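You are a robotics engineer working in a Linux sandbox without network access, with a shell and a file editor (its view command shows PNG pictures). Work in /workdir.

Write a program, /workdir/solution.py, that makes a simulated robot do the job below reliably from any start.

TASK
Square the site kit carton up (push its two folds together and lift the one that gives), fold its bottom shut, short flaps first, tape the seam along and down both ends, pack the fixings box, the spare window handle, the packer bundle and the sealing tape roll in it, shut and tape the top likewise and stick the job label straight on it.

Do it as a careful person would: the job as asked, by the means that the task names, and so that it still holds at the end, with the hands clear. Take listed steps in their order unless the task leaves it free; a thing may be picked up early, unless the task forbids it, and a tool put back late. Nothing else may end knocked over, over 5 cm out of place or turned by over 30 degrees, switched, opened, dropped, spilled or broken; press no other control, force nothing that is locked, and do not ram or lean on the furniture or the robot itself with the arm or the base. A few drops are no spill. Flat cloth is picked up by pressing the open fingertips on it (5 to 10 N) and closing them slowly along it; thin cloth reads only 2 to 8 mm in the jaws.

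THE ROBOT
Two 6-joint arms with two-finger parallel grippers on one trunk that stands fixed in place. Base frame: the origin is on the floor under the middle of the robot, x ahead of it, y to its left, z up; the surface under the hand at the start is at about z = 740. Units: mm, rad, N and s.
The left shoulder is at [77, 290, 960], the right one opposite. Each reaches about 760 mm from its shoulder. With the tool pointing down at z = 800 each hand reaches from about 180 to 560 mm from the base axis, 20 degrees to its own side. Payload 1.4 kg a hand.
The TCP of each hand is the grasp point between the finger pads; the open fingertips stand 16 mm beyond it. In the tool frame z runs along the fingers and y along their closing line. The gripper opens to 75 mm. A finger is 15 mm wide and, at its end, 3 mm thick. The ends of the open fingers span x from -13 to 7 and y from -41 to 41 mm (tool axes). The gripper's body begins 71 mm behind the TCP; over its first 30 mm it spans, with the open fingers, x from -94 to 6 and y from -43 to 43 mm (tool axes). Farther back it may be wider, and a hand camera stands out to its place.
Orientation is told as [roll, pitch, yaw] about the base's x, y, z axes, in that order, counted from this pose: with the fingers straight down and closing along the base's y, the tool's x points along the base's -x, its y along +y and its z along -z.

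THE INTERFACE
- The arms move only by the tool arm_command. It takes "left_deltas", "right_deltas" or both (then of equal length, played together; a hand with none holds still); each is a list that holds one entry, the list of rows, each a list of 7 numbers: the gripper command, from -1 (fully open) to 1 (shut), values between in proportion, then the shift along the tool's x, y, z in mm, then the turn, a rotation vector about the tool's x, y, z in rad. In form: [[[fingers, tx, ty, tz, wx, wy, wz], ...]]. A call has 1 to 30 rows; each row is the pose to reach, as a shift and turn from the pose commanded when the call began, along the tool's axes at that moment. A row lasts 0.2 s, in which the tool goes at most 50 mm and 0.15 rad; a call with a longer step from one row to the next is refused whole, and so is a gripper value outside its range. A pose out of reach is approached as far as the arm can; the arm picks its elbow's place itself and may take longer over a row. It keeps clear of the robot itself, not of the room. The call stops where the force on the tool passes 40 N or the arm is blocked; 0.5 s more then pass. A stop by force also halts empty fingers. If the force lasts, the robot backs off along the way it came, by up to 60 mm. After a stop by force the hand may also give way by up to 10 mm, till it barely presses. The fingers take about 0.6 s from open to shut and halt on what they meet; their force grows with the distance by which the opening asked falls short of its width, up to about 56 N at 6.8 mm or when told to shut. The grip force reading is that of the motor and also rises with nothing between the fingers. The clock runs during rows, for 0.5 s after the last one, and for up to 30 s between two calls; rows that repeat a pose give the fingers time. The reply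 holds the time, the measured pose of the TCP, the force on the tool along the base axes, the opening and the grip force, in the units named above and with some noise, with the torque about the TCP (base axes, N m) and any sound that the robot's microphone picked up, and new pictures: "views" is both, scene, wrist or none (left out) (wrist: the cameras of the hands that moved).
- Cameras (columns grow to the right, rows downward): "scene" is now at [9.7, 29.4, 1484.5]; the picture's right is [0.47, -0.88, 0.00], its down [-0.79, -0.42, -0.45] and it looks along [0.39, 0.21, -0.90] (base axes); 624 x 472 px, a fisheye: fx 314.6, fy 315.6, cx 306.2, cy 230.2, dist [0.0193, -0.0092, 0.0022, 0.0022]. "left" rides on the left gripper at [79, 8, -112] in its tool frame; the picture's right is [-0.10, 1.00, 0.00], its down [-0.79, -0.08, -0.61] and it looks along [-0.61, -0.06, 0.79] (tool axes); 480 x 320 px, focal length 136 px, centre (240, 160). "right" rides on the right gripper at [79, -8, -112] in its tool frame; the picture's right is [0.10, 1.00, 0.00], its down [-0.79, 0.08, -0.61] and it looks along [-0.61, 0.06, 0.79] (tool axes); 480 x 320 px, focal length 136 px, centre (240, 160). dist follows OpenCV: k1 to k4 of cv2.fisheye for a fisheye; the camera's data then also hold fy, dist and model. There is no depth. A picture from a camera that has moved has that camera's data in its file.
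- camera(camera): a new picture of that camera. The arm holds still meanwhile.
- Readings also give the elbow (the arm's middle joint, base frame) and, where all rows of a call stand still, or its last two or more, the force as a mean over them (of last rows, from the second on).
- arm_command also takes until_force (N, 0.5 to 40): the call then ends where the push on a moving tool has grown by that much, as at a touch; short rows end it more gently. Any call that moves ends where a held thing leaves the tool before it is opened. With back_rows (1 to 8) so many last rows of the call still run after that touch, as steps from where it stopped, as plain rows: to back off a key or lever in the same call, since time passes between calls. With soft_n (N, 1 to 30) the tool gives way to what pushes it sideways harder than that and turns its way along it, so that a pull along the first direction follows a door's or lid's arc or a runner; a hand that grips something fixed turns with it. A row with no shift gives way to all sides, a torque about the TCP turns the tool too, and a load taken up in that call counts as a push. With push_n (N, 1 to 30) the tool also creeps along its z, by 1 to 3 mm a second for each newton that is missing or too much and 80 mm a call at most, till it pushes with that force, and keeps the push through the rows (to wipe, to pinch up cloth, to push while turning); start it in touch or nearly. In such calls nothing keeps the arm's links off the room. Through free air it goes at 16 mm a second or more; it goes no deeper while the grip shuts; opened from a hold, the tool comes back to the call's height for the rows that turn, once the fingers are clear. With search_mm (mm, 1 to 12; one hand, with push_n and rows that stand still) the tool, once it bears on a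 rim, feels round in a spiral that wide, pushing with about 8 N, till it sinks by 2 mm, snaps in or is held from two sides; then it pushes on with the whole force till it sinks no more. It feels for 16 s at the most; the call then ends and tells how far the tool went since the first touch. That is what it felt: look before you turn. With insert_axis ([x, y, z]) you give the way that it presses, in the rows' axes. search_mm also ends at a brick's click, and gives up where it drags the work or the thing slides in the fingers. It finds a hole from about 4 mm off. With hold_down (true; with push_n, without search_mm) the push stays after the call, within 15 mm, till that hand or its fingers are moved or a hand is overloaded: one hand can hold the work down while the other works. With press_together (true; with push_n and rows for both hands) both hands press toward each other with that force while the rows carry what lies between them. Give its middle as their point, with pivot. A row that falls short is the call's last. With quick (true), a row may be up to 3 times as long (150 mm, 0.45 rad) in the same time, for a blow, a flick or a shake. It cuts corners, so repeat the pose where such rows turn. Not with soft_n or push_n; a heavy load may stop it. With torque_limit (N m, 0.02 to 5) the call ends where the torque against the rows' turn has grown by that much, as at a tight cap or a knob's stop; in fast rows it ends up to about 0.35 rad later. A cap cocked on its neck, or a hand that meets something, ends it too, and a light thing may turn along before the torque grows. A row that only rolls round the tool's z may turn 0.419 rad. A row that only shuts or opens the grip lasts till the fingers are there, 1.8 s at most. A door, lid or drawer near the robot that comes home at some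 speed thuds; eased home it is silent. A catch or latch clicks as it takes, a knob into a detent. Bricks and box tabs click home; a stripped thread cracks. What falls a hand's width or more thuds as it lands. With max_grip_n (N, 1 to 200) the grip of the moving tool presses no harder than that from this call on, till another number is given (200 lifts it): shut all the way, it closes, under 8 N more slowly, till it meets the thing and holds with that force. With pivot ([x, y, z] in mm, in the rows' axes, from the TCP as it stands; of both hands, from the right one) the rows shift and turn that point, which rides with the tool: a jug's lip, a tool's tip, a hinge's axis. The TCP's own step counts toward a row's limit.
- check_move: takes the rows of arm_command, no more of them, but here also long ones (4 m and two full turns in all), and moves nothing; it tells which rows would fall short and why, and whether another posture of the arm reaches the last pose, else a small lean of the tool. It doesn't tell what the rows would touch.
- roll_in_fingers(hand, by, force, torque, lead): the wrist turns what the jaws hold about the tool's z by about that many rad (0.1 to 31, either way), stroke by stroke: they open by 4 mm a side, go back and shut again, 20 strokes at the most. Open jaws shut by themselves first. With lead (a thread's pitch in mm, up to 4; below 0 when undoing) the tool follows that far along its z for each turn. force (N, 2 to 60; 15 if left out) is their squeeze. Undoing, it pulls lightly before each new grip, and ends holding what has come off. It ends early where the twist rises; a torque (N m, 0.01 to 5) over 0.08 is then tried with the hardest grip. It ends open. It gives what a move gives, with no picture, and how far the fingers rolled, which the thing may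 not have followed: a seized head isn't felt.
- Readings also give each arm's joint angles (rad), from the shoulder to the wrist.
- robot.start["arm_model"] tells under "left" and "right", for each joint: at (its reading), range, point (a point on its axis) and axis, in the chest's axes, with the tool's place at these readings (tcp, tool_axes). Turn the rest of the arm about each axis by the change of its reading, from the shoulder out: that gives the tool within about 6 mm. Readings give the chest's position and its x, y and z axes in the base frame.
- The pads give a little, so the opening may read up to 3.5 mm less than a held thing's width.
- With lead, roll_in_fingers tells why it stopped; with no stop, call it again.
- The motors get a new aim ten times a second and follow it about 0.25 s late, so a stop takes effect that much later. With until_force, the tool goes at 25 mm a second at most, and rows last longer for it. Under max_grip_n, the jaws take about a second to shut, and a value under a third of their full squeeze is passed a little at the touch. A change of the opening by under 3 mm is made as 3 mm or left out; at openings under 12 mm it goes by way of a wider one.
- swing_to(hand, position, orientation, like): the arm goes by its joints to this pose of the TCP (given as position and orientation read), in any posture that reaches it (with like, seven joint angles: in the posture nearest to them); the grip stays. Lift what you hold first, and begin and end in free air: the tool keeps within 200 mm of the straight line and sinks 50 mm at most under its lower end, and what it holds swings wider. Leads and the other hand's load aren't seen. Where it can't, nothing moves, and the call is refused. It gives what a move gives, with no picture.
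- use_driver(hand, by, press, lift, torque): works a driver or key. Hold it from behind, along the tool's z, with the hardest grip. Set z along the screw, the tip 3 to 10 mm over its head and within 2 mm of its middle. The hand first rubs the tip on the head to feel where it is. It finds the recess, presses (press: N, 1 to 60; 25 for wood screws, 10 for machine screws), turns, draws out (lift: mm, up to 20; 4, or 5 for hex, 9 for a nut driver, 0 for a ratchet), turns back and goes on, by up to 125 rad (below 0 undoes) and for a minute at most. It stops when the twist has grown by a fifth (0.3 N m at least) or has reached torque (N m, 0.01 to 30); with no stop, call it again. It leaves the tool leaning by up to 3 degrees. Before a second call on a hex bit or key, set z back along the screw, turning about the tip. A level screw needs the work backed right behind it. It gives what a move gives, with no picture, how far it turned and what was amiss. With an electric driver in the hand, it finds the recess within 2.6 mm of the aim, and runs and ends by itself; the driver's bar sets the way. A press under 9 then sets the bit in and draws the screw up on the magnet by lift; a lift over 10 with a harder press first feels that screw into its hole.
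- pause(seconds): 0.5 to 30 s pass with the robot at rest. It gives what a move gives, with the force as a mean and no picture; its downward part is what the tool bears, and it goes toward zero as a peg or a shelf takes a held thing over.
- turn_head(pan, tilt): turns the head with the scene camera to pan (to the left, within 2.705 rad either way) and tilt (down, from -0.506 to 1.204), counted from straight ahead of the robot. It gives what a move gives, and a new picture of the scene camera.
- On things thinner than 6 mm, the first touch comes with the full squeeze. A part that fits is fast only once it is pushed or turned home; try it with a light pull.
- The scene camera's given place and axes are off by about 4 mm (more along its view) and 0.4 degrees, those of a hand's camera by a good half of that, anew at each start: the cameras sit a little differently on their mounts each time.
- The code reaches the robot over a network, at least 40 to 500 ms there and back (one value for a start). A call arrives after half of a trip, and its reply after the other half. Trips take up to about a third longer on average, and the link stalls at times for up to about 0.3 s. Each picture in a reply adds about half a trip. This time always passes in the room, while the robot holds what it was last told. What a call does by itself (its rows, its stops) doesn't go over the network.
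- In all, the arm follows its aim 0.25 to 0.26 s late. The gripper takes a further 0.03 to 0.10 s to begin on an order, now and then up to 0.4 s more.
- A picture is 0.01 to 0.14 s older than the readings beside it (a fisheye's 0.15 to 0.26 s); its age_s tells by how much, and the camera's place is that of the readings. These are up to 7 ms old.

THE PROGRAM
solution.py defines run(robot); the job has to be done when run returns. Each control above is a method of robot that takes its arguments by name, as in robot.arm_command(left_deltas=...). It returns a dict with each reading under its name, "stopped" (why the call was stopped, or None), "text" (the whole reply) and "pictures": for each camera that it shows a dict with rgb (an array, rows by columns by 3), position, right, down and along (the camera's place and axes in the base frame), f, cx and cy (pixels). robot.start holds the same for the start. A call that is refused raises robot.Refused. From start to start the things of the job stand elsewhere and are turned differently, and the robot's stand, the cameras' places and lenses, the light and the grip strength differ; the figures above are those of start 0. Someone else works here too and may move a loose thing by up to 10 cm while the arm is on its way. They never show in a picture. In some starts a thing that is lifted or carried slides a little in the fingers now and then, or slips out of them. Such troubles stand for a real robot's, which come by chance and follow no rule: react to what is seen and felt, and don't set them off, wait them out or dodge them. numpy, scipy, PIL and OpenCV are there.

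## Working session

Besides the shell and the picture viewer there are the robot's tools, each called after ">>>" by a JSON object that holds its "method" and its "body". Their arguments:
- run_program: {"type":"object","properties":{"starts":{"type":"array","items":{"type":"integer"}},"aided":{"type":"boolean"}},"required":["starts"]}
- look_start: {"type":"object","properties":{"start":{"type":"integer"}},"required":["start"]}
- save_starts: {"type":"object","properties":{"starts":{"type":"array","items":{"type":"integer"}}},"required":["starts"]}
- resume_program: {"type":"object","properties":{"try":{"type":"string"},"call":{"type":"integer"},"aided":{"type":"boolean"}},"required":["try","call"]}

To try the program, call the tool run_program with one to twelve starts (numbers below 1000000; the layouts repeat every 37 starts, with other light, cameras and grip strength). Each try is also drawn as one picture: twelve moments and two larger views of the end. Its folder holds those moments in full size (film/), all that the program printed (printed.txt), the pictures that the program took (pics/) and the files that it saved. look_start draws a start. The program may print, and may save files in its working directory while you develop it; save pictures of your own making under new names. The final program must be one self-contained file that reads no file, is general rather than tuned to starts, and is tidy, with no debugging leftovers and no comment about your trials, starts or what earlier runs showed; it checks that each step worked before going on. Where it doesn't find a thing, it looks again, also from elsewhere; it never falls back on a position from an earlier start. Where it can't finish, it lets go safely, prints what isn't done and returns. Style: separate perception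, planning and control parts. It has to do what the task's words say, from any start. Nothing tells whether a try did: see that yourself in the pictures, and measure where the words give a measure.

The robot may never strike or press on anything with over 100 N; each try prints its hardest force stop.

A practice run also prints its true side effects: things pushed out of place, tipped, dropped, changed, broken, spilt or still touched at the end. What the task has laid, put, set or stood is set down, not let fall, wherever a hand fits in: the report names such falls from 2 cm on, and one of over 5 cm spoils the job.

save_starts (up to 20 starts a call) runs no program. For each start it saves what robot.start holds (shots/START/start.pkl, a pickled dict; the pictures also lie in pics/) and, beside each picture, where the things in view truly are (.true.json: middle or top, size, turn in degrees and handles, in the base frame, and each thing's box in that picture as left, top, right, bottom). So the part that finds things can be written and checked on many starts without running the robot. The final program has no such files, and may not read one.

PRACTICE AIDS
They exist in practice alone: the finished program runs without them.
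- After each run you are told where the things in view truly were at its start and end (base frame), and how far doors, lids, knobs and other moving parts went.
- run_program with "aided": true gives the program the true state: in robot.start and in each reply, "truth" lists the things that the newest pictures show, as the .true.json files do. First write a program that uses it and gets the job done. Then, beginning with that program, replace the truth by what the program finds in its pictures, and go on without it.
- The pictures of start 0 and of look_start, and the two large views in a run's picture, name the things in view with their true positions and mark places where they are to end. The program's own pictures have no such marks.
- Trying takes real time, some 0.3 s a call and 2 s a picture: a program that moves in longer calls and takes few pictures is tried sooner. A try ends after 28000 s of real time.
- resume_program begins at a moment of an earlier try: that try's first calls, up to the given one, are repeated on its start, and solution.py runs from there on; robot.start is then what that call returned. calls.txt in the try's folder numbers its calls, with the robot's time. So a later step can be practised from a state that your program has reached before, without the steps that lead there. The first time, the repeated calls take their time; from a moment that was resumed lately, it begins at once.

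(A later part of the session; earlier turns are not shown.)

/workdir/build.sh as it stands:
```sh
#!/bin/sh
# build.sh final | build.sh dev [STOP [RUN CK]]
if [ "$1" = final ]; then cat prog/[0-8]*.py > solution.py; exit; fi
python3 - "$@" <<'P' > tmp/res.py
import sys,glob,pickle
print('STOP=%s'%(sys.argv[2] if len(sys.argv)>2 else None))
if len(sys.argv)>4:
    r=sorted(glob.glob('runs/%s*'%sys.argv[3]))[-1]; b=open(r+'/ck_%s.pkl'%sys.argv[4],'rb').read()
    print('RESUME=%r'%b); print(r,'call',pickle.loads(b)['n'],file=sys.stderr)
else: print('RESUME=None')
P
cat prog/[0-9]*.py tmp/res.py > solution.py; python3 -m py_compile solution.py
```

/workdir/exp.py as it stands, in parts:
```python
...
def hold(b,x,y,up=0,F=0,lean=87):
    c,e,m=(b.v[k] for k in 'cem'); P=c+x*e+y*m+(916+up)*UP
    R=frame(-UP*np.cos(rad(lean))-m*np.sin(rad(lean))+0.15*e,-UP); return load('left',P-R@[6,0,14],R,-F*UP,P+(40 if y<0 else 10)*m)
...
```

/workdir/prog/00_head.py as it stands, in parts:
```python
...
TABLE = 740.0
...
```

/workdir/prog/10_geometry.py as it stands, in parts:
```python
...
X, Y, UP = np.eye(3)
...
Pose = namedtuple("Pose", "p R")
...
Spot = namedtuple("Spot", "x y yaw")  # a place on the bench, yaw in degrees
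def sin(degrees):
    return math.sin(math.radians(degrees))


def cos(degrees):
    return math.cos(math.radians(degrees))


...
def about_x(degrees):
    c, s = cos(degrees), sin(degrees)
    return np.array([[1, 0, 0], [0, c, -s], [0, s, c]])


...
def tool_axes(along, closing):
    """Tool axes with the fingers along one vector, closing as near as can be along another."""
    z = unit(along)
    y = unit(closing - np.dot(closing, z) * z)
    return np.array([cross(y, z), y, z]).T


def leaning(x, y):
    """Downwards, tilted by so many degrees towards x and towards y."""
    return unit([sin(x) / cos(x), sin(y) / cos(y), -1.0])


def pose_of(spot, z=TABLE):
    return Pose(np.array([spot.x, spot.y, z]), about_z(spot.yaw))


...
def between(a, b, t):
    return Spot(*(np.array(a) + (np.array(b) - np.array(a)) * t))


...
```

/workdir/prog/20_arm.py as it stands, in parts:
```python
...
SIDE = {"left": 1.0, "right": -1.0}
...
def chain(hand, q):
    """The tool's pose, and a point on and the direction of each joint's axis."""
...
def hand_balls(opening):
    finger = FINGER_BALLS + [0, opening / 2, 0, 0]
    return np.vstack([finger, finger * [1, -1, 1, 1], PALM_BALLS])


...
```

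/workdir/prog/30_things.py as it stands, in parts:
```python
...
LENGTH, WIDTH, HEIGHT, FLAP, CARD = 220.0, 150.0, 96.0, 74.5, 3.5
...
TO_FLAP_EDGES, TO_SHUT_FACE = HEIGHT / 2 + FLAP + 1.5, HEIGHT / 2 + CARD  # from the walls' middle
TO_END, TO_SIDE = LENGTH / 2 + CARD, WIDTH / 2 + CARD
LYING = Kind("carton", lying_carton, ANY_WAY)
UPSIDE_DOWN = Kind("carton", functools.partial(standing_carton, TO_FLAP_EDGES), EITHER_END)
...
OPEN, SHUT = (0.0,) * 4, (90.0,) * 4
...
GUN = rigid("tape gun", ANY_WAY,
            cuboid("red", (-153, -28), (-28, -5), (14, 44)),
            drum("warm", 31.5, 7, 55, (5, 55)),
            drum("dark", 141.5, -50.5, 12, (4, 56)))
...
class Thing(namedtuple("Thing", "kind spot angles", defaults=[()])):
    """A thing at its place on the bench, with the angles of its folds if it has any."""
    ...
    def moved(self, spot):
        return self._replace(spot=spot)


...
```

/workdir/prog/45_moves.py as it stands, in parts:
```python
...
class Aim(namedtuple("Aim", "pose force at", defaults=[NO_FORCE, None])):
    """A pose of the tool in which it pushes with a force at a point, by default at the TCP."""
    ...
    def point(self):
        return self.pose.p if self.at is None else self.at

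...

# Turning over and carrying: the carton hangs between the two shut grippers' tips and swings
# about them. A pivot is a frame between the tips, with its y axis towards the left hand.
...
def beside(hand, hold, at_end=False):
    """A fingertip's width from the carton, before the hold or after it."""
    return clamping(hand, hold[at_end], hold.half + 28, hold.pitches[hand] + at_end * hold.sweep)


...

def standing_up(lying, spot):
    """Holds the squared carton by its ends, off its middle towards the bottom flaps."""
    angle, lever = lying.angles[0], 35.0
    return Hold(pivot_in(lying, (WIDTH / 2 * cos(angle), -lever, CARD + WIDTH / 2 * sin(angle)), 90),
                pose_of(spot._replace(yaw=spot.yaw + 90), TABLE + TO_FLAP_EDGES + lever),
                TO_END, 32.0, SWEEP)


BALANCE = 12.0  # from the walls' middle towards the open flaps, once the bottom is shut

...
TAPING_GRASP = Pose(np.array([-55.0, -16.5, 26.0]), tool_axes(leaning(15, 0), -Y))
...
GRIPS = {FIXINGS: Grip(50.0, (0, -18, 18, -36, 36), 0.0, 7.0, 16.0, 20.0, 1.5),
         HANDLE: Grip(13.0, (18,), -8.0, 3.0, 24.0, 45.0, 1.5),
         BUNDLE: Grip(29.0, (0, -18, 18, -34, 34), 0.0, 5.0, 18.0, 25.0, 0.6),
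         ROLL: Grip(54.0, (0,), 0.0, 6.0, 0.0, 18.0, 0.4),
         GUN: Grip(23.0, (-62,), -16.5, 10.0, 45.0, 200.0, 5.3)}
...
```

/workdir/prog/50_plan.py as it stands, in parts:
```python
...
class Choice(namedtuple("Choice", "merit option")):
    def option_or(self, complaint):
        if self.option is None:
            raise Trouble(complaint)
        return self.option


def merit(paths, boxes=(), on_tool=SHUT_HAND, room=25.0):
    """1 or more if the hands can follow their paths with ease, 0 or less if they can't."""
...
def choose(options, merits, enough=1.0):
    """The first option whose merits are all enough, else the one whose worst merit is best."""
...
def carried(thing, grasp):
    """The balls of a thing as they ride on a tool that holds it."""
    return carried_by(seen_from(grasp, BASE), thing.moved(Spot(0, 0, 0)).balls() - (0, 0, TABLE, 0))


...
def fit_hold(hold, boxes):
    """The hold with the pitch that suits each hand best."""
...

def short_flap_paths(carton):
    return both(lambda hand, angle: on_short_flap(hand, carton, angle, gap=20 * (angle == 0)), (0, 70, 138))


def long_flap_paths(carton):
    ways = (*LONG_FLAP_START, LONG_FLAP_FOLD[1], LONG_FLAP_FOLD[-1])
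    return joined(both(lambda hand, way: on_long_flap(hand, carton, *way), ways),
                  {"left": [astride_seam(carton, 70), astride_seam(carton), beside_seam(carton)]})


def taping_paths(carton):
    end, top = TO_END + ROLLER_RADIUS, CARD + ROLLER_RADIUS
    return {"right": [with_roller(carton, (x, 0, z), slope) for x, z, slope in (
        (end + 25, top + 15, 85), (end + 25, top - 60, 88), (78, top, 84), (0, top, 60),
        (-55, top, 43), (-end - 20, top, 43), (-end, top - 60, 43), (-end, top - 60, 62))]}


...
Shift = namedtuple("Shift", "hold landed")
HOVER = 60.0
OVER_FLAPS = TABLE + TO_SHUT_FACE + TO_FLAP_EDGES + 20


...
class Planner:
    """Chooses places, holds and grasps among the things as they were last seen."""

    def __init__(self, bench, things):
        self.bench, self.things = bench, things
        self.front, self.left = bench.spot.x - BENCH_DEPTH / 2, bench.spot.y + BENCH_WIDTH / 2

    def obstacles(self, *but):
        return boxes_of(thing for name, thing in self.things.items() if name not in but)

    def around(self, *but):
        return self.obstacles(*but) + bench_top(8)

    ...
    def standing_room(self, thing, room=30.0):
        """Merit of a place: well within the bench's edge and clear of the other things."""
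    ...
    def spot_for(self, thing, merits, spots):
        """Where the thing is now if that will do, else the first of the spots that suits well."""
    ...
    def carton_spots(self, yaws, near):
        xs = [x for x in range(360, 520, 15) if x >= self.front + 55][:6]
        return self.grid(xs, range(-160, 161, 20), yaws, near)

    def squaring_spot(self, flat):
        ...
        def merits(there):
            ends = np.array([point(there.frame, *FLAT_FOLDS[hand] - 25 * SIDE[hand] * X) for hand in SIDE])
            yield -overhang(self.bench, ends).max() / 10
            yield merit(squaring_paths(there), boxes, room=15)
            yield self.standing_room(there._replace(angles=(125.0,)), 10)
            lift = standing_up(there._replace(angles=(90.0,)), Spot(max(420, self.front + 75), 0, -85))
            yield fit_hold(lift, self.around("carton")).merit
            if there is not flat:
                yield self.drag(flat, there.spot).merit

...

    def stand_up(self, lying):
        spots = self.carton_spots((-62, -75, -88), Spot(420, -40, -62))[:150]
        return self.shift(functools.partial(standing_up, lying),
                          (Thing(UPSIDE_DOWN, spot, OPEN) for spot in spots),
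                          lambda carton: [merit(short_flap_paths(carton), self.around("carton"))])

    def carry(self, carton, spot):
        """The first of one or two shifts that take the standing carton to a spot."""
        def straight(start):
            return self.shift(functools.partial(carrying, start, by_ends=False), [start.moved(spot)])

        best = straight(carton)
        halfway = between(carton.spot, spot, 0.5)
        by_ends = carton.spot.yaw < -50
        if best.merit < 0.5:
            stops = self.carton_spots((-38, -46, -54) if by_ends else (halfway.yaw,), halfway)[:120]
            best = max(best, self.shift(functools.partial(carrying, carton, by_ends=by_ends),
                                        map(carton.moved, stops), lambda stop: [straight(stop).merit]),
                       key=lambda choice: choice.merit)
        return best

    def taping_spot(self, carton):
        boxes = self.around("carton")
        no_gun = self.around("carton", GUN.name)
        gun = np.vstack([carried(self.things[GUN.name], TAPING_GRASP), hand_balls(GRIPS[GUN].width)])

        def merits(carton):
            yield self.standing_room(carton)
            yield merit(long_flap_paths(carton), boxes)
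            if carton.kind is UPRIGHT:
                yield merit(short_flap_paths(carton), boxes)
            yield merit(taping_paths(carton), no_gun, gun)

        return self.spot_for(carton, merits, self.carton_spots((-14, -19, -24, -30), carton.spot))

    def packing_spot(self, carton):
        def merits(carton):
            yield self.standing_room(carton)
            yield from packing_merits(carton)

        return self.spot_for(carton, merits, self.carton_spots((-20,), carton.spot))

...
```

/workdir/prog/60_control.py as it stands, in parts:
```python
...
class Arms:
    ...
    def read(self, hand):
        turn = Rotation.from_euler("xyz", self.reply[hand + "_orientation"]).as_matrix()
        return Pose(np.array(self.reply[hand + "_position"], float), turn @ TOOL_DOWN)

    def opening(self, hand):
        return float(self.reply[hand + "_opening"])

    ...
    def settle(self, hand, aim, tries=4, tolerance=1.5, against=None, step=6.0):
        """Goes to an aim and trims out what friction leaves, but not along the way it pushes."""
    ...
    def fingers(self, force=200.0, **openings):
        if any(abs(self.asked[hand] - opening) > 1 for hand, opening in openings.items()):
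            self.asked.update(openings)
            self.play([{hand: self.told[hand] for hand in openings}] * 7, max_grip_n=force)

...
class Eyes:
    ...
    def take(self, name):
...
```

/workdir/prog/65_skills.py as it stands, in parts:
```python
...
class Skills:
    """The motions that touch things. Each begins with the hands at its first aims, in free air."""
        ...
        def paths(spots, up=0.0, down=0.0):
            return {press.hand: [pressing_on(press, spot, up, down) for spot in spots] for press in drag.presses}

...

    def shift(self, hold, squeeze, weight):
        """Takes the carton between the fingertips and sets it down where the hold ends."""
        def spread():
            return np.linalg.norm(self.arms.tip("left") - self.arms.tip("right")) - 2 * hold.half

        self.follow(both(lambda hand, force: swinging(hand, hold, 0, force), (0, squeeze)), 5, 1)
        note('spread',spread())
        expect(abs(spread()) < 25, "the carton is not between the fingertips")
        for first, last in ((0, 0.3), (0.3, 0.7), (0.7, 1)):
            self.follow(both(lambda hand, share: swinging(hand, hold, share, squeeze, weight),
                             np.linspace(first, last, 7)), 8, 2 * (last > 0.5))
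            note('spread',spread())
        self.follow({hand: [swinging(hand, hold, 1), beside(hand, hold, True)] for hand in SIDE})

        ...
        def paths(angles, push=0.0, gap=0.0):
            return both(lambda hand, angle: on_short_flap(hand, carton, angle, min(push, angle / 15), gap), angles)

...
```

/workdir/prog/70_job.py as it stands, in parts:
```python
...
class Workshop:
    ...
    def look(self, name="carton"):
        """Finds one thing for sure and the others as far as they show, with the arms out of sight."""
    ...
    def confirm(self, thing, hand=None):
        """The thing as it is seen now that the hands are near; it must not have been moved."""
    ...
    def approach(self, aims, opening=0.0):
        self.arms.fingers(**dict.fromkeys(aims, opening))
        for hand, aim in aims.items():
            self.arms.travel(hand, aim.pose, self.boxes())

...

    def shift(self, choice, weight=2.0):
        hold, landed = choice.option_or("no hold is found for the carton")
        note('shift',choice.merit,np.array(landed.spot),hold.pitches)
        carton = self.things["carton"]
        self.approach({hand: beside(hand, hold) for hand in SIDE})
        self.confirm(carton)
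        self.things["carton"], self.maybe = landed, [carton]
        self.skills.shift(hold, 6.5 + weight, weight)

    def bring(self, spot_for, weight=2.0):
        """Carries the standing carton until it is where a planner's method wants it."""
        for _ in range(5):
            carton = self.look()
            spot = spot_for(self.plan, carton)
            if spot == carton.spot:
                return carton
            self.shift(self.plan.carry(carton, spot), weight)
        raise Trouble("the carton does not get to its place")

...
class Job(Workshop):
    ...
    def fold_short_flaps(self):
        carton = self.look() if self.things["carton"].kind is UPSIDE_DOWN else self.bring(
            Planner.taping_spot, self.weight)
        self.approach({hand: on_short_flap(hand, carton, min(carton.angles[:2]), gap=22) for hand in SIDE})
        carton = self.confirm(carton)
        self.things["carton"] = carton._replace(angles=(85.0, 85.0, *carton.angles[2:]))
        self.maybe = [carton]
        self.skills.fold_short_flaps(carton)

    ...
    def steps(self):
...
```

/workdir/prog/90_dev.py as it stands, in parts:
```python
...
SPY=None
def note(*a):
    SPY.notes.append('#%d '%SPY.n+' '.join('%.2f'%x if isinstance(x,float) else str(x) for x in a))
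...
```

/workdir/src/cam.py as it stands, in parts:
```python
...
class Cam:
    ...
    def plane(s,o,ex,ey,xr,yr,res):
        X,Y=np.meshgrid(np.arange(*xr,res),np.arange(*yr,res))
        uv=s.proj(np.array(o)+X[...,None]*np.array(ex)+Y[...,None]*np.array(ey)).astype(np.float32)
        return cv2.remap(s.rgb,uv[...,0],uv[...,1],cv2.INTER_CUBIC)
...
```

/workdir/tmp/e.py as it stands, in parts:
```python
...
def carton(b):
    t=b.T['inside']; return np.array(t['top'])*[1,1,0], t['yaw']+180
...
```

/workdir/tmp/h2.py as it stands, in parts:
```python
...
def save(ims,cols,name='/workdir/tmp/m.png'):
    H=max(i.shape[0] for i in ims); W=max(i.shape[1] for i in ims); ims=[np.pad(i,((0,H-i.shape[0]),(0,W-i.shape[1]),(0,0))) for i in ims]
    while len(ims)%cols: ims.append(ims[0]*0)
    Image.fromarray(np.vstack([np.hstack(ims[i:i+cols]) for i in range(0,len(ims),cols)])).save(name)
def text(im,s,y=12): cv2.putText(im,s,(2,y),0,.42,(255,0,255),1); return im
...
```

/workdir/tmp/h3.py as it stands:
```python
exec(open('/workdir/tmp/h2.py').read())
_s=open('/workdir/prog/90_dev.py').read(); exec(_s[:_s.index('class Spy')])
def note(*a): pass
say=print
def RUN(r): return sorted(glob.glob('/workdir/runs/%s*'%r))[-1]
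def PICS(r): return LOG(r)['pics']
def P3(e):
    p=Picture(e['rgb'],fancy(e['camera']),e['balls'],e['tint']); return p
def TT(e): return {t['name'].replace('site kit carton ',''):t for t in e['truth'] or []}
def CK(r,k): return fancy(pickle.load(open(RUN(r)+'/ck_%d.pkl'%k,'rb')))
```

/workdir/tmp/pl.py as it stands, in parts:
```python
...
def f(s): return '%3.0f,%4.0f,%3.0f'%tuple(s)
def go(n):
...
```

```bash
cd /workdir && cat tmp/pl.py
```

```text
exec(open('/workdir/tmp/h4.py').read())
def f(s): return '%3.0f,%4.0f,%3.0f'%tuple(s)
def go(n):
    L=LAY[n]; T=dict(L['things']); P=Planner(L['bench'],T); o='%2d fr%3.0f F %s'%(n,P.front,f(T['carton'].spot)); t0=time.process_time(); tm=[]; ims=[]
    def tk():
        nonlocal t0; t=time.process_time(); tm.append(t-t0); t0=t
    def carry(c,pick):
        nonlocal o
        for k in range(3):
            s=pick(c)
            if s==c.spot: return c
            m,sh=P.carry(c,s); o+=' >%s(%.1f)'%(f(sh.landed.spot) if sh else f(s),m)
            if not sh: raise Trouble('carry')
            c=sh.landed
        raise Trouble('loop')
    try:
        def do(tr):
            nonlocal o
            if isinstance(tr,Drag): o+=' DRAG'+tr.presses[0].hand[0]; T[tr.thing.kind.name]=tr.thing.moved(tr.spot); return
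            k=tr.thing.kind; o+=' %s%s'%(k.name[0],'R' if tr.hand=='right' and k is not GUN else '')+'(%.0f/%.0f)'%(math.degrees(math.acos(-tr.grasp.R[2,2])),abs(math.degrees(math.asin(tr.grasp.R[2,1]))))
            if tr.target.p[2]>TABLE+1: del T[k.name]
            else: T[k.name]=Thing(k,Spot(*tr.target.p[:2],bearing(tr.target.R[:,0])))
        for k in range(10):
            tr=P.clearing()
            if not tr: break
            do(tr)
        o+=''.join(' LEFT '+k.name for k in CONTENTS if P.in_the_way(T[k.name])); tk(); ims.append(top(T.values(),L['bench'],str(n),6.0))
        c=T['carton']; s=P.squaring_spot(c); tk()
        if s!=c.spot: d=P.drag(c,s); o+=' drag %s(%.1f %s)'%(f(s),d.merit,[(p.pitch,p.roll) for p in d.option.presses])
        m,sh=P.stand_up(Thing(LYING,s,(90.,))); tk(); c=sh.landed; o+=' up %s(%.1f)'%(f(c.spot),m)
        c=carry(c._replace(angles=(85,85,0,0)),P.taping_spot); tk(); T['carton']=c; home=T[GUN.name].spot
        m,tr=P.gun_to_hand(home); do(tr); o+='%s(%.1f)'%(f(T[GUN.name].spot),m); tk()
        m,sh=P.tip_on_end(c._replace(angles=SHUT)); c=sh.landed; o+=' end %s(%.1f)'%(f(c.spot),m)
        m,sh=P.tip_upright(c); c=sh.landed; o+=' upr %s(%.1f)'%(f(c.spot),m); tk()
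        o+=' P'; c=carry(c,P.packing_spot); tk(); T['carton']=c
        for k in CONTENTS:
            for j in range(3):
                if k.name in T: do(P.packing(k,1))
        tk(); o+=' T'; c=carry(c,P.taping_spot); tk()
        T['carton']=c; m,tr=P.gun_home(home); do(tr); o+=' L'; c=carry(c._replace(angles=SHUT),P.labelling_spot); m,p=P.labelling(c); o+=' %s %d(%.1f)'%(p.hand[0],p.turn,m); tk()
    except Exception as e: o+=' FAIL %r'%e
    return o+' t '+' '.join('%.0f'%x for x in tm),ims
if __name__=='__main__':
    from multiprocessing import Pool
    with Pool(2) as p:
        I=[]
        for o,i in p.imap(go,[int(a) for a in sys.argv[1:]] or range(37)): print(o,flush=True); I+=i
        save(I,5)
```

```bash
cd /workdir && python3 - <<'E'
import re
def sub(f,a,b,c=1):
    s=open(f).read(); assert a in s,(f,a); open(f,'w').write(s.replace(a,b,c))
M='prog/45_moves.py'; s=open(M).read()
i=s.index('def standing_up'); j=s.index('BALANCE =')
s=s[:i]+s[j:]
s=s.replace('''# Turning over and carrying: the carton hangs''','''# Moving the open carton, which a squeeze would skew: the left hand pinches a long bottom flap,
# turned in the flap's plane. Where it can't come level with the flap, it starts at a slant.

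FlapHold = namedtuple("FlapHold", "carton spot turn slant")


def by_the_flap(hold, share, back=0.0, weight=0.0):
    """The aim at a share of the way from where the carton lies or stands to standing at the spot."""
    start, lying = hold.carton.spot, 90.0 * (hold.carton.kind is LYING)
    if lying:
        start = Spot(*point(hold.carton.frame, WIDTH * cos(hold.carton.angles[0]), 0, 0)[:2], start.yaw)
    tipped = np.interp(share, (0, 0.7), (lying, 0))
    height = (TO_SIDE * sin(tipped) + TO_FLAP_EDGES * cos(tipped)
              + np.interp(share, (0.1, 0.3, 0.8, 1), (0, 25, 25, 0)))
    level = pose_of(between(start, hold.spot, np.interp(share, (0.2, 0.8), (0, 1))), TABLE + height)
    R = (level.R @ about_x(min(tipped, lying - hold.slant) if lying else 0)
         @ tool_axes(leaning(hold.turn, 0), Y))
    pinched = point(level, *about_x(tipped) @ (0, (WIDTH + CARD) / 2, HEIGHT / 2 + FLAP - 20))
    return Aim(Pose(pinched - back * R[:, 2], R), weight * UP, level.p)


# Turning over and carrying: the carton hangs''')
open(M,'w').write(s)
P='prog/50_plan.py'; s=open(P).read()
s=s.replace('''            lift = standing_up(there._replace(angles=(90.0,)), Spot(max(420, self.front + 75), 0, -85))
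            yield fit_hold(lift, self.around("carton")).merit
''','''            yield fit_flap_hold(there._replace(angles=(90.0,)), Spot(400, -60, -24), boxes).merit
''')
s=s.replace('''def short_flap_paths(carton):''','''def fit_flap_hold(carton, spot, boxes):
    def merits(hold):
        aims = [by_the_flap(hold, share) for share in (0, 1, 0.2, 0.35, 0.5, 0.7)]
        yield merit({"left": aims + [by_the_flap(hold, share, 55) for share in (0, 1)]}, boxes, room=15)

    return choose((FlapHold(carton, spot, turn, slant) for slant in (0, 8, 16, 24)
                   for turn in (30, 15, 45, 0, 60)), merits)


def short_flap_paths(carton):''')
i=s.index('    def stand_up'); j=s.index('    def carry')
s=s[:i]+'''    def stand_up(self, carton):
        """Stands the open carton bottom up where all can be done to it, or at least the next step."""
        def landing(merits, yaws):
            spots = self.carton_spots(yaws, Spot(400, -60, -24))
            return choose((Thing(UPSIDE_DOWN, spot, OPEN) for spot in spots), lambda landed: itertools.chain(
                merits(landed), (fit_flap_hold(carton, spot, boxes).merit for spot in [landed.spot])))

        boxes = self.obstacles("carton")
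        best = landing(self.shutting_merits, self.TAPING_YAWS)
        if best.merit < 0.5:
            best = landing(self.short_flap_merits, (-30, -45, -60))
        landed = best.option_or("no place is found to stand the carton")
        return best._replace(option=Shift(fit_flap_hold(carton, landed.spot, boxes).option, landed))

'''+s[j:]
i=s.index('    def taping_spot'); j=s.index('    def packing_spot')
s=s[:i]+'''    def short_flap_merits(self, carton):
        yield self.standing_room(carton)
        yield merit(short_flap_paths(carton), self.around("carton"))

    def shutting_merits(self, carton):
        """Of a place for what is still to be done to shut the carton."""
        yield self.standing_room(carton)
        if min(carton.angles[:2]) < 70:
            yield merit(short_flap_paths(carton), self.around("carton"))
        yield merit(long_flap_paths(carton), self.around("carton"))
        gun = np.vstack([carried(Thing(GUN, carton.spot), TAPING_GRASP), hand_balls(GRIPS[GUN].width)])
        yield merit(taping_paths(carton), self.around("carton", GUN.name), gun)

    def taping_spot(self, carton):
        return self.spot_for(carton, self.shutting_merits, self.carton_spots(self.TAPING_YAWS, carton.spot))

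'''+s[j:]
s=s.replace('''    def __init__(self, bench, things):
        self.bench, self.things''','''    TAPING_YAWS = (-14, -19, -24, -30)

    def __init__(self, bench, things):
        self.bench, self.things''')
open(P,'w').write(s)
sub('tmp/pl.py',"o+=' up %s(%.1f)'%(f(c.spot),m)","o+=' up %s(%.1f %d/%d)'%(f(c.spot),m,sh.hold.turn,sh.hold.slant)")
s=open('tmp/pl.py').read()
s=s.replace("        m,tr=P.gun_to_hand","        o+=' [%s]'%' '.join('%.1f'%x for x in P.shutting_merits(c))\n        if SHORT: return o+' t '+' '.join('%.0f'%x for x in tm),ims\n        m,tr=P.gun_to_hand").replace("def go(n)","import os; SHORT=os.environ.get('SHORT')\ndef go(n)")
open('tmp/pl.py','w').write(s)
E
SHORT=1 OMP_NUM_THREADS=1 timeout 570 python3 tmp/pl.py | sed 's/ [fwps]R\?([0-9]*\/[0-9]*)//g' | cut -c1-200
```

```text
 0 fr259 F 486,-178,-76 drag 460,-175,-80(1.8 [(22, 1.0), (10, -1.0)]) up 405, -60,-19(1.3 45/16) [1.9 3.6 1.3] t 1 0 0 0
 1 fr207 F 480, -70,-103 drag 400, -75,-100(3.8 [(10, 1.0), (10, -1.0)]) up 360,-120,-14(1.0 30/24) [2.1 2.3 1.0] t 1 0 2 0
 2 fr258 F 486,-290,-106 drag 420,-200,-100(3.6 [(45, 1.0), (10, -1.0)]) up 405, -60,-19(1.3 45/24) [1.9 3.6 1.3] t 2 0 0 0
 3 fr313 F 455, -35,-91 up 420, -60,-24(1.2 30/16) [1.2 2.6 1.4] t 0 0 0 0
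 4 fr257 F 527,-119,-83 drag 440,-125,-80(2.5 [(22, 1.0), (10, -1.0)]) up 405, -60,-19(1.3 45/24) [1.9 3.6 1.3] t 1 0 0 0
 5 fr222 F 382,-248,-77 drag 420,-200,-80(3.0 [(22, 1.0), (10, -1.0)]) up 390,-100,-24(1.1 45/24) [2.3 3.2 1.1] t 1 0 1 0
 6 fr308 F 555,-196,-104 drag 460,-200,-100(2.5 [(34, 1.0), (10, -1.0)]) up 405, -60,-19(1.0 45/16) [1.0 3.6 1.3] t 1 0 0 0
 7 fr314 F 444,-242, 26 drag 440,-200,-80(2.1 [(45, 1.0), (10, -1.0)]) up 420, -60,-24(1.2 45/24) [1.2 2.6 1.4] t 1 0 0 0
 8 fr265 F 401,-276,-67 drag 380,-200,-70(3.3 [(34, 1.0), (10, -1.0)]) up 375,  40,-30(0.7 30/24) >375,-160,-30(0.9) [0.9 1.1 1.2] t 1 1 6 2
 9 fr263 F 540,-182,-129 drag 420,-175,-80(3.2 [(34, 1.0), (10, -1.0)]) up 405, -60,-19(1.3 45/24) [1.9 3.6 1.3] t 1 1 0 0
10 fr313 F 488,-148,-85 drag 460,-100,-80(3.4 [(22, 1.0), (10, -1.0)]) up 420, -60,-24(1.2 45/16) [1.2 2.6 1.4] t 1 0 0 0
11 fr363 F 516,-266,-66 LEFT fixings box drag 500,-200,-90(2.8 [(45, 1.0), (10, -1.0)]) up 435, -80,-24(0.6 60/8) [0.6 1.2 2.2] t 2 0 1 1
12 fr265 F 463,-284,-80 drag 440,-200,-80(3.6 [(45, 1.0), (10, -1.0)]) up 390, -80,-19(1.1 45/24) [1.3 3.3 1.1] t 1 0 0 0
13 fr367 F 474, -98,-60 drag 480, -75,-80(1.7 [(10, 1.0), (10, -1.0)]) up 435, -80,-24(0.5 45/16) [0.5 1.2 2.2] t 1 0 1 1
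14 fr209 F 392,-209,-88 up 405, -60,-24(0.7 60/24) [1.5 3.1 0.7] t 1 0 4 0
15 fr367 F 524,-206,-98 LEFT fixings box drag 500,-200,-90(3.0 [(34, 1.0), (10, -1.0)]) up 435, -80,-24(0.5 60/8) [0.5 1.2 2.2] t 2 0 1 1
16 fr264 F 446,-276,-68 drag 420,-200,-70(1.5 [(34, 1.0), (10, -1.0)]) up 405, -60,-19(1.3 45/24) [1.8 3.6 1.3] t 1 0 0 0
17 fr368 F 536,-121,-89 DRAGl up 465, -60,-45(1.0 45/8) >450, -20,-24(0.8) [0.8 0.7 2.4] t 1 0 1 2
18 fr259 F 397,-164,-91 up 405, -60,-19(0.9 60/24) [1.9 3.6 1.3] t 1 0 5 0
19 fr212 F 478,-128,-83 drag 440,-100,-70(3.7 [(22, 1.0), (10, -1.0)]) up 405, -60,-19(1.2 45/24) [2.8 3.6 1.2] t 1 0 0 0
20 fr218 F 430,-151,-91 drag 420,-150,-70(1.4 [(10, 1.0), (10, -1.0)]) up 405, -60,-19(1.3 45/24) [2.7 3.6 1.3] t 1 0 0 0
21 fr215 F 423, -63,-80 up 405, -60,-19(1.3 30/24) [2.7 3.6 1.3] t 0 0 0 0
22 fr309 F 444,-271,-71 drag 420,-200,-70(2.0 [(34, 1.0), (10, -1.0)]) up 405, -60,-19(1.0 45/24) [1.0 3.6 1.3] t 1 0 0 0
23 fr260 F 426,-237,-99 up 405, -80,-24(1.0 60/16) [1.4 3.3 1.0] t 1 0 0 0
24 fr267 F 509,-179,-79 drag 460,-175,-80(3.7 [(34, 1.0), (10, -1.0)]) up 405, -60,-19(1.3 45/16) [1.8 3.6 1.3] t 1 0 0 0
25 fr260 F 430,-225,-90 up 405, -80,-24(1.0 45/24) [1.5 3.3 1.0] t 1 0 0 0
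26 fr212 F 351,-251,-87 drag 420,-200,-80(3.7 [(22, 1.0), (10, -1.0)]) up 390, -80,-19(1.1 45/24) [1.5 3.3 1.1] t 1 0 0 0
27 fr258 F 430,-275,-90 up 390, -80,-19(1.0 45/24) [1.0 3.3 1.1] t 1 0 0 0
28 fr261 F 464,-211,-128 drag 420,-200,-70(3.5 [(34, 1.0), (10, -1.0)]) up 405,-100,-24(1.3 45/24) [1.3 3.3 1.5] t 1 0 1 0
29 fr268 F 410,-272,-107 drag 420,-200,-80(3.7 [(34, 1.0), (10, -1.0)]) up 390,-140,-24(1.0 45/24) [1.0 3.2 1.4] t 1 0 1 0
30 fr311 F 546, -92,-116 drag 460,-100,-100(3.8 [(22, 1.0), (10, -1.0)]) up 405, -60,-19(1.0 30/16) [1.0 3.6 1.3] t 1 0 0 0
31 fr220 F 391,-267,  6 drag 380, -75,-70(1.8 [(22, 1.0), (10, -1.0)]) up 405,-100,-24(0.7 30/24) [0.9 3.3 1.5] t 1 1 4 0
32 fr315 F 483,-272,-90 drag 460,-200,-90(3.6 [(45, 1.0), (10, -1.0)]) up 420, -60,-24(1.2 45/16) [1.2 2.6 1.4] t 1 0 0 0
33 fr365 F 557,-251,-122 drag 500,-200,-90(2.1 [(45, 1.0), (10, -1.0)]) up 435, -80,-24(0.6 60/8) [0.6 1.2 2.2] t 1 0 1 1
34 fr317 F 517,-207,-98 drag 440,-200,-90(3.3 [(34, 1.0), (10, -1.0)]) up 420, -60,-24(1.0 45/16) [1.1 2.6 1.4] t 1 0 0 0
35 fr210 F 472,-230,-84 drag 420,-175,-80(3.6 [(34, 1.0), (10, -1.0)]) up 405, -60,-19(1.0 45/24) [1.0 3.6 1.3] t 1 0 0 0
36 fr315 F 430, -73,-75 up 405, -80,-30(0.8 30/24) [0.9 1.2 0.8] t 1 0 2 0
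```

```bash
cd /workdir && cat > tmp/ed.py <<'E'
def sub(f,a,b,c=1):
    import glob
    f=glob.glob('/workdir/prog/%s*'%f)[0]; s=open(f).read(); assert a in s,(f,a); assert c!=1 or s.count(a)==1,('many',a); open(f,'w').write(s.replace(a,b))
def cut(f,a,b,new=''):
    import glob
    f=glob.glob('/workdir/prog/%s*'%f)[0]; s=open(f).read(); i=s.index(a); j=s.index(b,i+1) if b else len(s); open(f,'w').write(s[:i]+new+s[j:])
E
python3 - <<'E'
exec(open('/workdir/tmp/ed.py').read())
sub('50','''        yield merit({"left": aims + [by_the_flap(hold, share, 55) for share in (0, 1)]}, boxes, room=15)''',
'''        yield 2 * merit({"left": aims + [by_the_flap(hold, share, 55) for share in (0, 1)]}, boxes)''')
cut('50','    def stand_up','        best = straight(carton)','''    def stand_up(self, lying):
        """Stands the carton bottom up where all can be done to it, or at least the next step."""
        def landing(merits, yaws):
            def all_merits(landed):
                yield from merits(landed)
                yield self.by_flap(lying, landed).merit

            spots = self.carton_spots(yaws, WORK_SPOT)
            return choose((Thing(UPSIDE_DOWN, spot, OPEN) for spot in spots), all_merits)

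        best = landing(self.shutting_merits, TAPING_YAWS)
        if best.merit < 0.5:
            best = landing(self.short_flap_merits, FOLDING_YAWS)
        return self.by_flap(lying, best.option_or("no place is found to stand the carton"))

    def by_flap(self, carton, landed):
        best = fit_flap_hold(carton, landed.spot, self.obstacles("carton"))
        return best._replace(option=best.option and Shift(best.option, landed))

    def carry(self, carton, spot):
        """The first of one or two shifts that take the standing carton to a spot."""
        def straight(start):
            return self.shift(functools.partial(carrying, start, by_ends=False), [start.moved(spot)])

        if carton.kind is UPSIDE_DOWN and max(carton.angles[2:]) < 15:
            best = self.by_flap(carton, carton.moved(spot))
            if best.merit >= 0.5:
                return best
''')
sub('50','''    TAPING_YAWS = (-14, -19, -24, -30)

''','')
sub('50','self.TAPING_YAWS','TAPING_YAWS')
sub('50','Spot(400, -60, -24)','WORK_SPOT')
sub('50','HOVER = 60.0\n','HOVER = 60.0\nWORK_SPOT, TAPING_YAWS, FOLDING_YAWS = Spot(400, -60, -24), (-14, -19, -24, -30), (-24, -35, -45, -60)\n')
sub('50','''    def taping_spot(''','''    def folding_spot(self, carton):
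        return self.spot_for(carton, self.short_flap_merits, self.carton_spots(FOLDING_YAWS, WORK_SPOT))

    def taping_spot(''')
sub('65','''    def shift(self, hold, squeeze''','''    def move_by_the_flap(self, hold, weight):
        for back in (40, 0):
            self.arms.settle("left", Aim(by_the_flap(hold, 0, back).pose), 3)
        self.arms.fingers(25.0, left=0.0)
        note('pinch',self.arms.opening('left'))
        self.follow({"left": [by_the_flap(hold, share, 0, weight * min(1, 5 * share, 10 - 10 * share))
                              for share in np.linspace(0, 1, 21)]}, 8, 2)
        self.arms.fingers(left=25.0)
        self.follow({"left": [by_the_flap(hold, 1, 55)]}, 8)

    def shift(self, hold, squeeze''')
cut('70','    def shift(self, choice','    def bring','''    def shift(self, choice, weight=2.0):
        hold, landed = choice.option_or("no hold is found for the carton")
        note('shift',choice.merit,np.array(landed.spot),hold[-2:])
        carton = self.things["carton"]
        if isinstance(hold, FlapHold):
            self.approach({"left": by_the_flap(hold, 0, 55)}, 44.0)
        else:
            self.approach({hand: beside(hand, hold) for hand in SIDE})
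        self.confirm(carton)
        self.things["carton"], self.maybe = landed, [carton]
        if isinstance(hold, FlapHold):
            self.skills.move_by_the_flap(hold, weight)
        else:
            self.skills.shift(hold, 6.5 + weight, weight)

''')
sub('70','''        carton = self.look() if self.things["carton"].kind is UPSIDE_DOWN else self.bring(
            Planner.taping_spot, self.weight)
''','''        carton = self.bring(Planner.folding_spot, self.weight)
''')
E
cat > prog/95_exp.py <<'E'
TRIES=1
def dev_steps(job): return job.steps()
_follow=Skills.follow
def follow(self,paths,step=6.0,stay=0):
    n=max(len(p) for p in paths.values())
    if SPY.step not in FILM or n<5: return _follow(self,paths,step,stay)
    for k in range(0,n,2):
        m=_follow(self,{h:p[min(k,len(p)-1):k+2] for h,p in paths.items()},step,stay if k>=n-2 else 0)
        SPY.job.eyes.take('scene')
    return m
Skills.follow=follow
FILM=['turn its bottom up']
E
./build.sh dev 6 054 2
```

```text
runs/054_start3 call 97
```

>>> {"method": "resume_program", "body": {"try": "054_start3", "call": 97, "aided": true}}

```text
start 3: the program ran to its end; ended at 358 s after 47 calls; force stops 0; side effects: site carton left bottom is still touched; site carton back bottom is still touched; picture: runs/056_start3/film.png
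truly, at the start (base frame, mm): fixings box middle [391.0, 160.0, 756.0], turned 27.0 degrees; site kit carton inside top [413.0, -34.0, 818.0], turned -91.0 degrees; spare window handle middle [500.0, 365.0, 749.0], turned 68.0 degrees; packer bundle middle [597.0, 163.0, 752.0], turned 154.0 degrees; sealing tape roll middle [398.0, 319.0, 750.0], turned -102.0 degrees; job label middle [707.0, 185.0, 815.0], turned -100.0 degrees; site kit carton front bottom flap middle [369.0, -33.0, 742.0], turned to 0.0 degrees (shut 90.0, open 0.0); site kit carton left bottom flap middle [373.0, 2.0, 748.0], turned to 0.0 degrees (shut 90.0, open 0.0); site kit carton back bottom flap middle [367.0, -183.0, 751.0], turned to 0.0 degrees (shut 90.0, open 0.0); site kit carton left wall middle [456.0, 1.0, 748.0], turned to 2.0 degrees (shut 90.0, open 0.0); site kit carton back wall middle [453.0, -184.0, 751.0], turned to 178.0 degrees (shut 90.0, open 0.0); site kit carton front top flap middle [541.0, -35.0, 742.0], turned to 0.0 degrees (shut 90.0, open 0.0); site kit carton left top flap middle [538.0, 0.0, 748.0], turned to 0.0 degrees (shut 90.0, open 0.0); site kit carton back top flap middle [540.0, -185.0, 751.0], turned to 0.0 degrees (shut 90.0, open 0.0)
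truly, at the end (base frame, mm): site kit carton middle [326.0, -119.0, 866.0], turned -7.0 degrees; fixings box middle [503.0, 258.0, 756.0], turned 2.0 degrees; site kit carton inside top [336.0, -51.0, 920.0], turned -7.0 degrees; spare window handle middle [500.0, 365.0, 749.0], turned 68.0 degrees; packer bundle middle [372.0, 398.0, 752.0], turned -171.0 degrees; sealing tape roll middle [398.0, 319.0, 750.0], turned -102.0 degrees; job label middle [707.0, 185.0, 815.0], turned -100.0 degrees; site kit carton right bottom flap middle [472.0, -79.0, 953.0], turned to 16.2 degrees (shut 90.0, open 0.0); site kit carton left bottom flap middle [263.0, -57.0, 960.0], turned to 6.1 degrees (shut 90.0, open 0.0); site kit carton back bottom flap middle [416.0, 7.0, 970.0], turned to -24.2 degrees (shut 90.0, open 0.0); site kit carton right wall middle [480.0, -72.0, 872.0], turned to 62.2 degrees (shut 90.0, open 0.0); site kit carton left wall middle [259.0, -41.0, 879.0], turned to 62.2 degrees (shut 90.0, open 0.0); site kit carton back wall middle [413.0, 6.0, 886.0], turned to 117.8 degrees (shut 90.0, open 0.0); site kit carton front bottom flap middle [326.0, -134.0, 951.0], turned to -1.5 degrees (shut 90.0, open 0.0); site kit carton left top flap middle [258.0, -28.0, 798.0], turned to 0.4 degrees (shut 90.0, open 0.0); site kit carton right top flap middle [479.0, -58.0, 791.0], turned to -0.0 degrees (shut 90.0, open 0.0)
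truly, parts that move: site kit carton front bottom flap turns from 90 (shut) to 0 (open) degrees: 0 at the start, -7 to 0.7 on the way, -1.5 at the end; site kit carton left bottom flap turns from 90 (shut) to 0 (open) degrees: 0 at the start, 0 to 12.1 on the way, 6.1 at the end; site kit carton back bottom flap turns from 90 (shut) to 0 (open) degrees: 0 at the start, -24.2 to 0 on the way, -24.2 at the end; site kit carton left wall turns from 90 (shut) to 0 (open) degrees: 2 at the start, 2 to 86.3 on the way, 62.2 at the end; site kit carton back wall turns from 90 (shut) to 0 (open) degrees: 178 at the start, 91.9 to 178 on the way, 117.8 at the end; site kit carton front top flap turns from 90 (shut) to 0 (open) degrees: 0 at the start, 0 to 1.4 on the way, 1.4 at the end; site kit carton left top flap turns from 90 (shut) to 0 (open) degrees: 0 at the start, 0 to 0.4 on the way, 0.4 at the end; site kit carton back top flap turns from 90 (shut) to 0 (open) degrees: 0 at the start, 0 to 0.1 on the way, 0.1 at the end
#144 TROUBLE the short flaps do not go down
#144 FAILED in 4 fold the bottom short flaps Trouble('the short flaps do not go down')
  File "solution.py", line 1827, in expect
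```

```bash
cd /workdir && cat > tmp/v.py <<'E'
exec(open('/workdir/tmp/h3.py').read())
# v.py RUN sel [cols scale crop]
r=sys.argv[1]; P=PICS(r); sel=eval('P[%s]'%sys.argv[2]) if ':' in sys.argv[2] else [e for e in P if str(e['n']) in sys.argv[2].split(',')]
cols=int(sys.argv[3]) if len(sys.argv)>3 else 4; S=float(sys.argv[4]) if len(sys.argv)>4 else 1.2
x0,y0,x1,y1=map(int,(sys.argv[5] if len(sys.argv)>5 else '170,90,450,330').split(','))
ims=[]
for e in sel:
    T=TT(e); c=T.get('site kit carton')
    print(e['n'],e['cam'][0],c and (c['centre'],c['yaw'],c.get('tilt')),' '.join('%s=%s'%(''.join(w[0] for w in k.split()),t['now']) for k,t in T.items() if 'now' in t))
    im=e['rgb'][y0:y1,x0:x1] if e['cam']=='scene' else cv2.resize(e['rgb'],(x1-x0,(x1-x0)*2//3),interpolation=cv2.INTER_AREA)
    ims.append(text(cv2.resize(np.ascontiguousarray(im),None,fx=S,fy=S,interpolation=cv2.INTER_CUBIC),str(e['n'])))
save(ims,cols)
E
cat > n.sh <<'E'
#!/bin/sh
# n.sh RUN [grep -v pattern]: the notes
cat $(ls -d /workdir/runs/$1* | tail -1)/notes.txt | grep -v "${2:- look }" | sed 's/array//g; s/\.0\([],]\)/\1/g; s/[{}'"'"']//g; s/  */ /g' | grep '^#' | cut -c1-${3:-150}
E
chmod +x n.sh; ./n.sh 056; python3 tmp/v.py 056 1:
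```

```text
#98 find carton 0 [456. 3.9 -92.4] [88.8] 1.00 0.97 162
#98 shift 1.87 [420 -60 -24] (30, 16)
#102 confirm carton None [ 1.5 1. -0. ] [88.4] 0.98 138
#107 pinch 3.00
#108 follow left: [3, -2, 4]
#110 follow left: [3, -0, -1]
#112 follow left: [5, -8, 10]
#114 follow left: [5, -8, 8]
#116 follow left: [6, -5, 8]
#118 follow left: [5, -5, 8]
#120 follow left: [4, -4, 8]
#122 follow left: [2, -4, -3]
#124 follow left: [1, -4, -4]
#126 follow left: [2, -3, -5]
#128 follow left: [3, -3, -1]
#131 follow left: [-1, -1, -13]
#134 find carton 0 [417.8 -45.3 -27.2] [6.5 0. 2.9 2.3] 1.00 0.74 152
#134 find carton 0 [463.7 12.7 -94.6] [84.2] 1.00 0.11 160
#134 == 3 turn its bottom up cpu 1.47 clock 296.90
#135 find carton 0 [418.4 -45.2 -27.4] [7.7 0. 3.1 3. ] 1.00 0.74 152
#140 confirm carton None [-5.2 2.8 -0.1] [5. 0. 3.5 1.8] 0.70 116
#141 follow left: [-11, -1, 24], right: [23, -6, 20]
#142 follow left: [4, -11, 42], right: [25, -4, 23]
#144 follow left: [-2, 4, -7], right: [0, -0, -4]
#144 TROUBLE the short flaps do not go down
#144 FAILED in 4 fold the bottom short flaps Trouble(the short flaps do not go down)
#144 Traceback (most recent call last):
102 s None bbf=0.0 lbf=0.0 bw=91.9 rbf=-0.0 fbf=0.7 btf=-0.0
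109 s ([444.0, 7.0, 751.0], -92.0, 6) bbf=-7.4 bw=93.7 rbf=-0.0 lbf=0.0 fbf=0.7 btf=-0.0
111 s ([430.0, 12.0, 788.0], -92.0, 18) bbf=-0.1 bw=93.7 rbf=-0.0 lbf=0.0 fbf=0.7 rw=86.3 lw=86.3 btf=-0.0 ftf=1.3
113 s ([413.0, -3.0, 837.0], -87.0, 30) bbf=-0.1 bw=93.7 rbf=-0.0 lbf=0.0 fbf=0.7 rw=86.3 btf=-0.0 rtf=-0.0
115 s ([390.0, -23.0, 864.0], -76.0, 44) rbf=-0.0 lbf=0.0 fbf=0.7 rw=86.3 rtf=-0.0 ftf=1.3
117 s ([375.0, -45.0, 880.0], -64.0, 56) bbf=-0.1 bw=93.7 rbf=-0.0 lbf=0.0 fbf=0.7 rw=86.3 lw=86.3 btf=-0.0 rtf=-0.0 ltf=0.4
119 s None bbf=-0.8 bw=93.7 rbf=-0.0 lbf=0.0 fbf=0.7 rw=86.3 lw=86.3 btf=-0.0 rtf=-0.0 ltf=0.4
121 s ([363.0, -95.0, 894.0], -42.0, 81) bbf=-1.4 bw=93.7 rbf=-0.0 lbf=0.0 fbf=0.7 rw=86.3 lw=86.3 btf=-0.0 rtf=-0.0
123 s ([367.0, -115.0, 884.0], -30.0, 88) bbf=-1.8 bw=93.7 rbf=-0.0 lbf=0.0 fbf=0.7 rw=86.3 lw=86.3 btf=-0.0 rtf=-0.0
125 s ([369.0, -125.0, 876.0], -25.0, 89) bbf=-1.8 bw=93.7 rbf=-0.0 lbf=0.0 fbf=0.7 rw=86.3 lw=86.3 btf=-0.0 rtf=-0.0
127 s ([369.0, -125.0, 865.0], -24.0, 89) bbf=-0.9 bw=94.4 rbf=-0.0 lbf=0.0 fbf=0.7 rw=85.6 lw=85.6 btf=-0.0 rtf=-0.0
129 s ([369.0, -125.0, 865.0], -24.0, 90) bbf=-0.2 bw=94.6 rbf=-0.0 lbf=0.0 fbf=0.7 rw=85.4 lw=85.4 btf=0.0 rtf=-0.0
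134 s ([363.0, -109.0, 864.0], -28.0, 90) 
135 s ([363.0, -109.0, 864.0], -28.0, 90) 
140 s ([363.0, -109.0, 864.0], -28.0, 90) rbf=-0.0 lbf=0.0 lw=85.1 rw=85.1 bbf=-0.4 fbf=0.7 bw=94.9 ltf=0.4 rtf=-0.0
```

View /workdir/tmp/m.png

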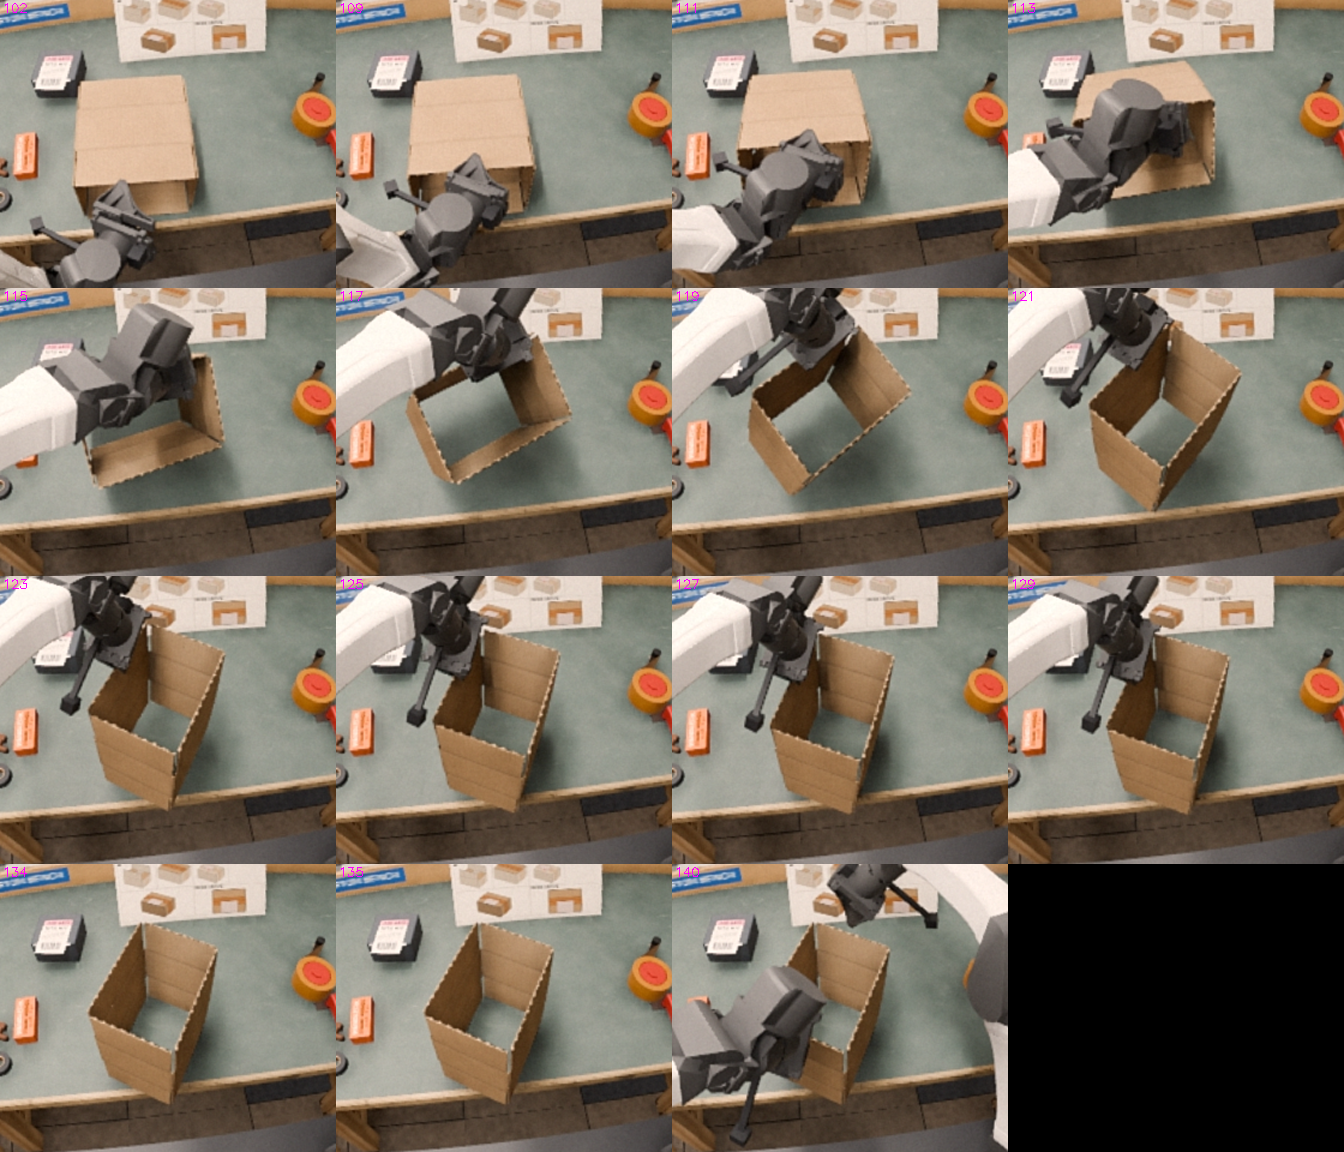

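```bash
cd /workdir && sed -i "s/^FILM=.*/FILM=['fold the bottom short flaps']/" prog/95_exp.py && ./build.sh dev 4 056 3
```

```text
runs/056_start3 call 134
```

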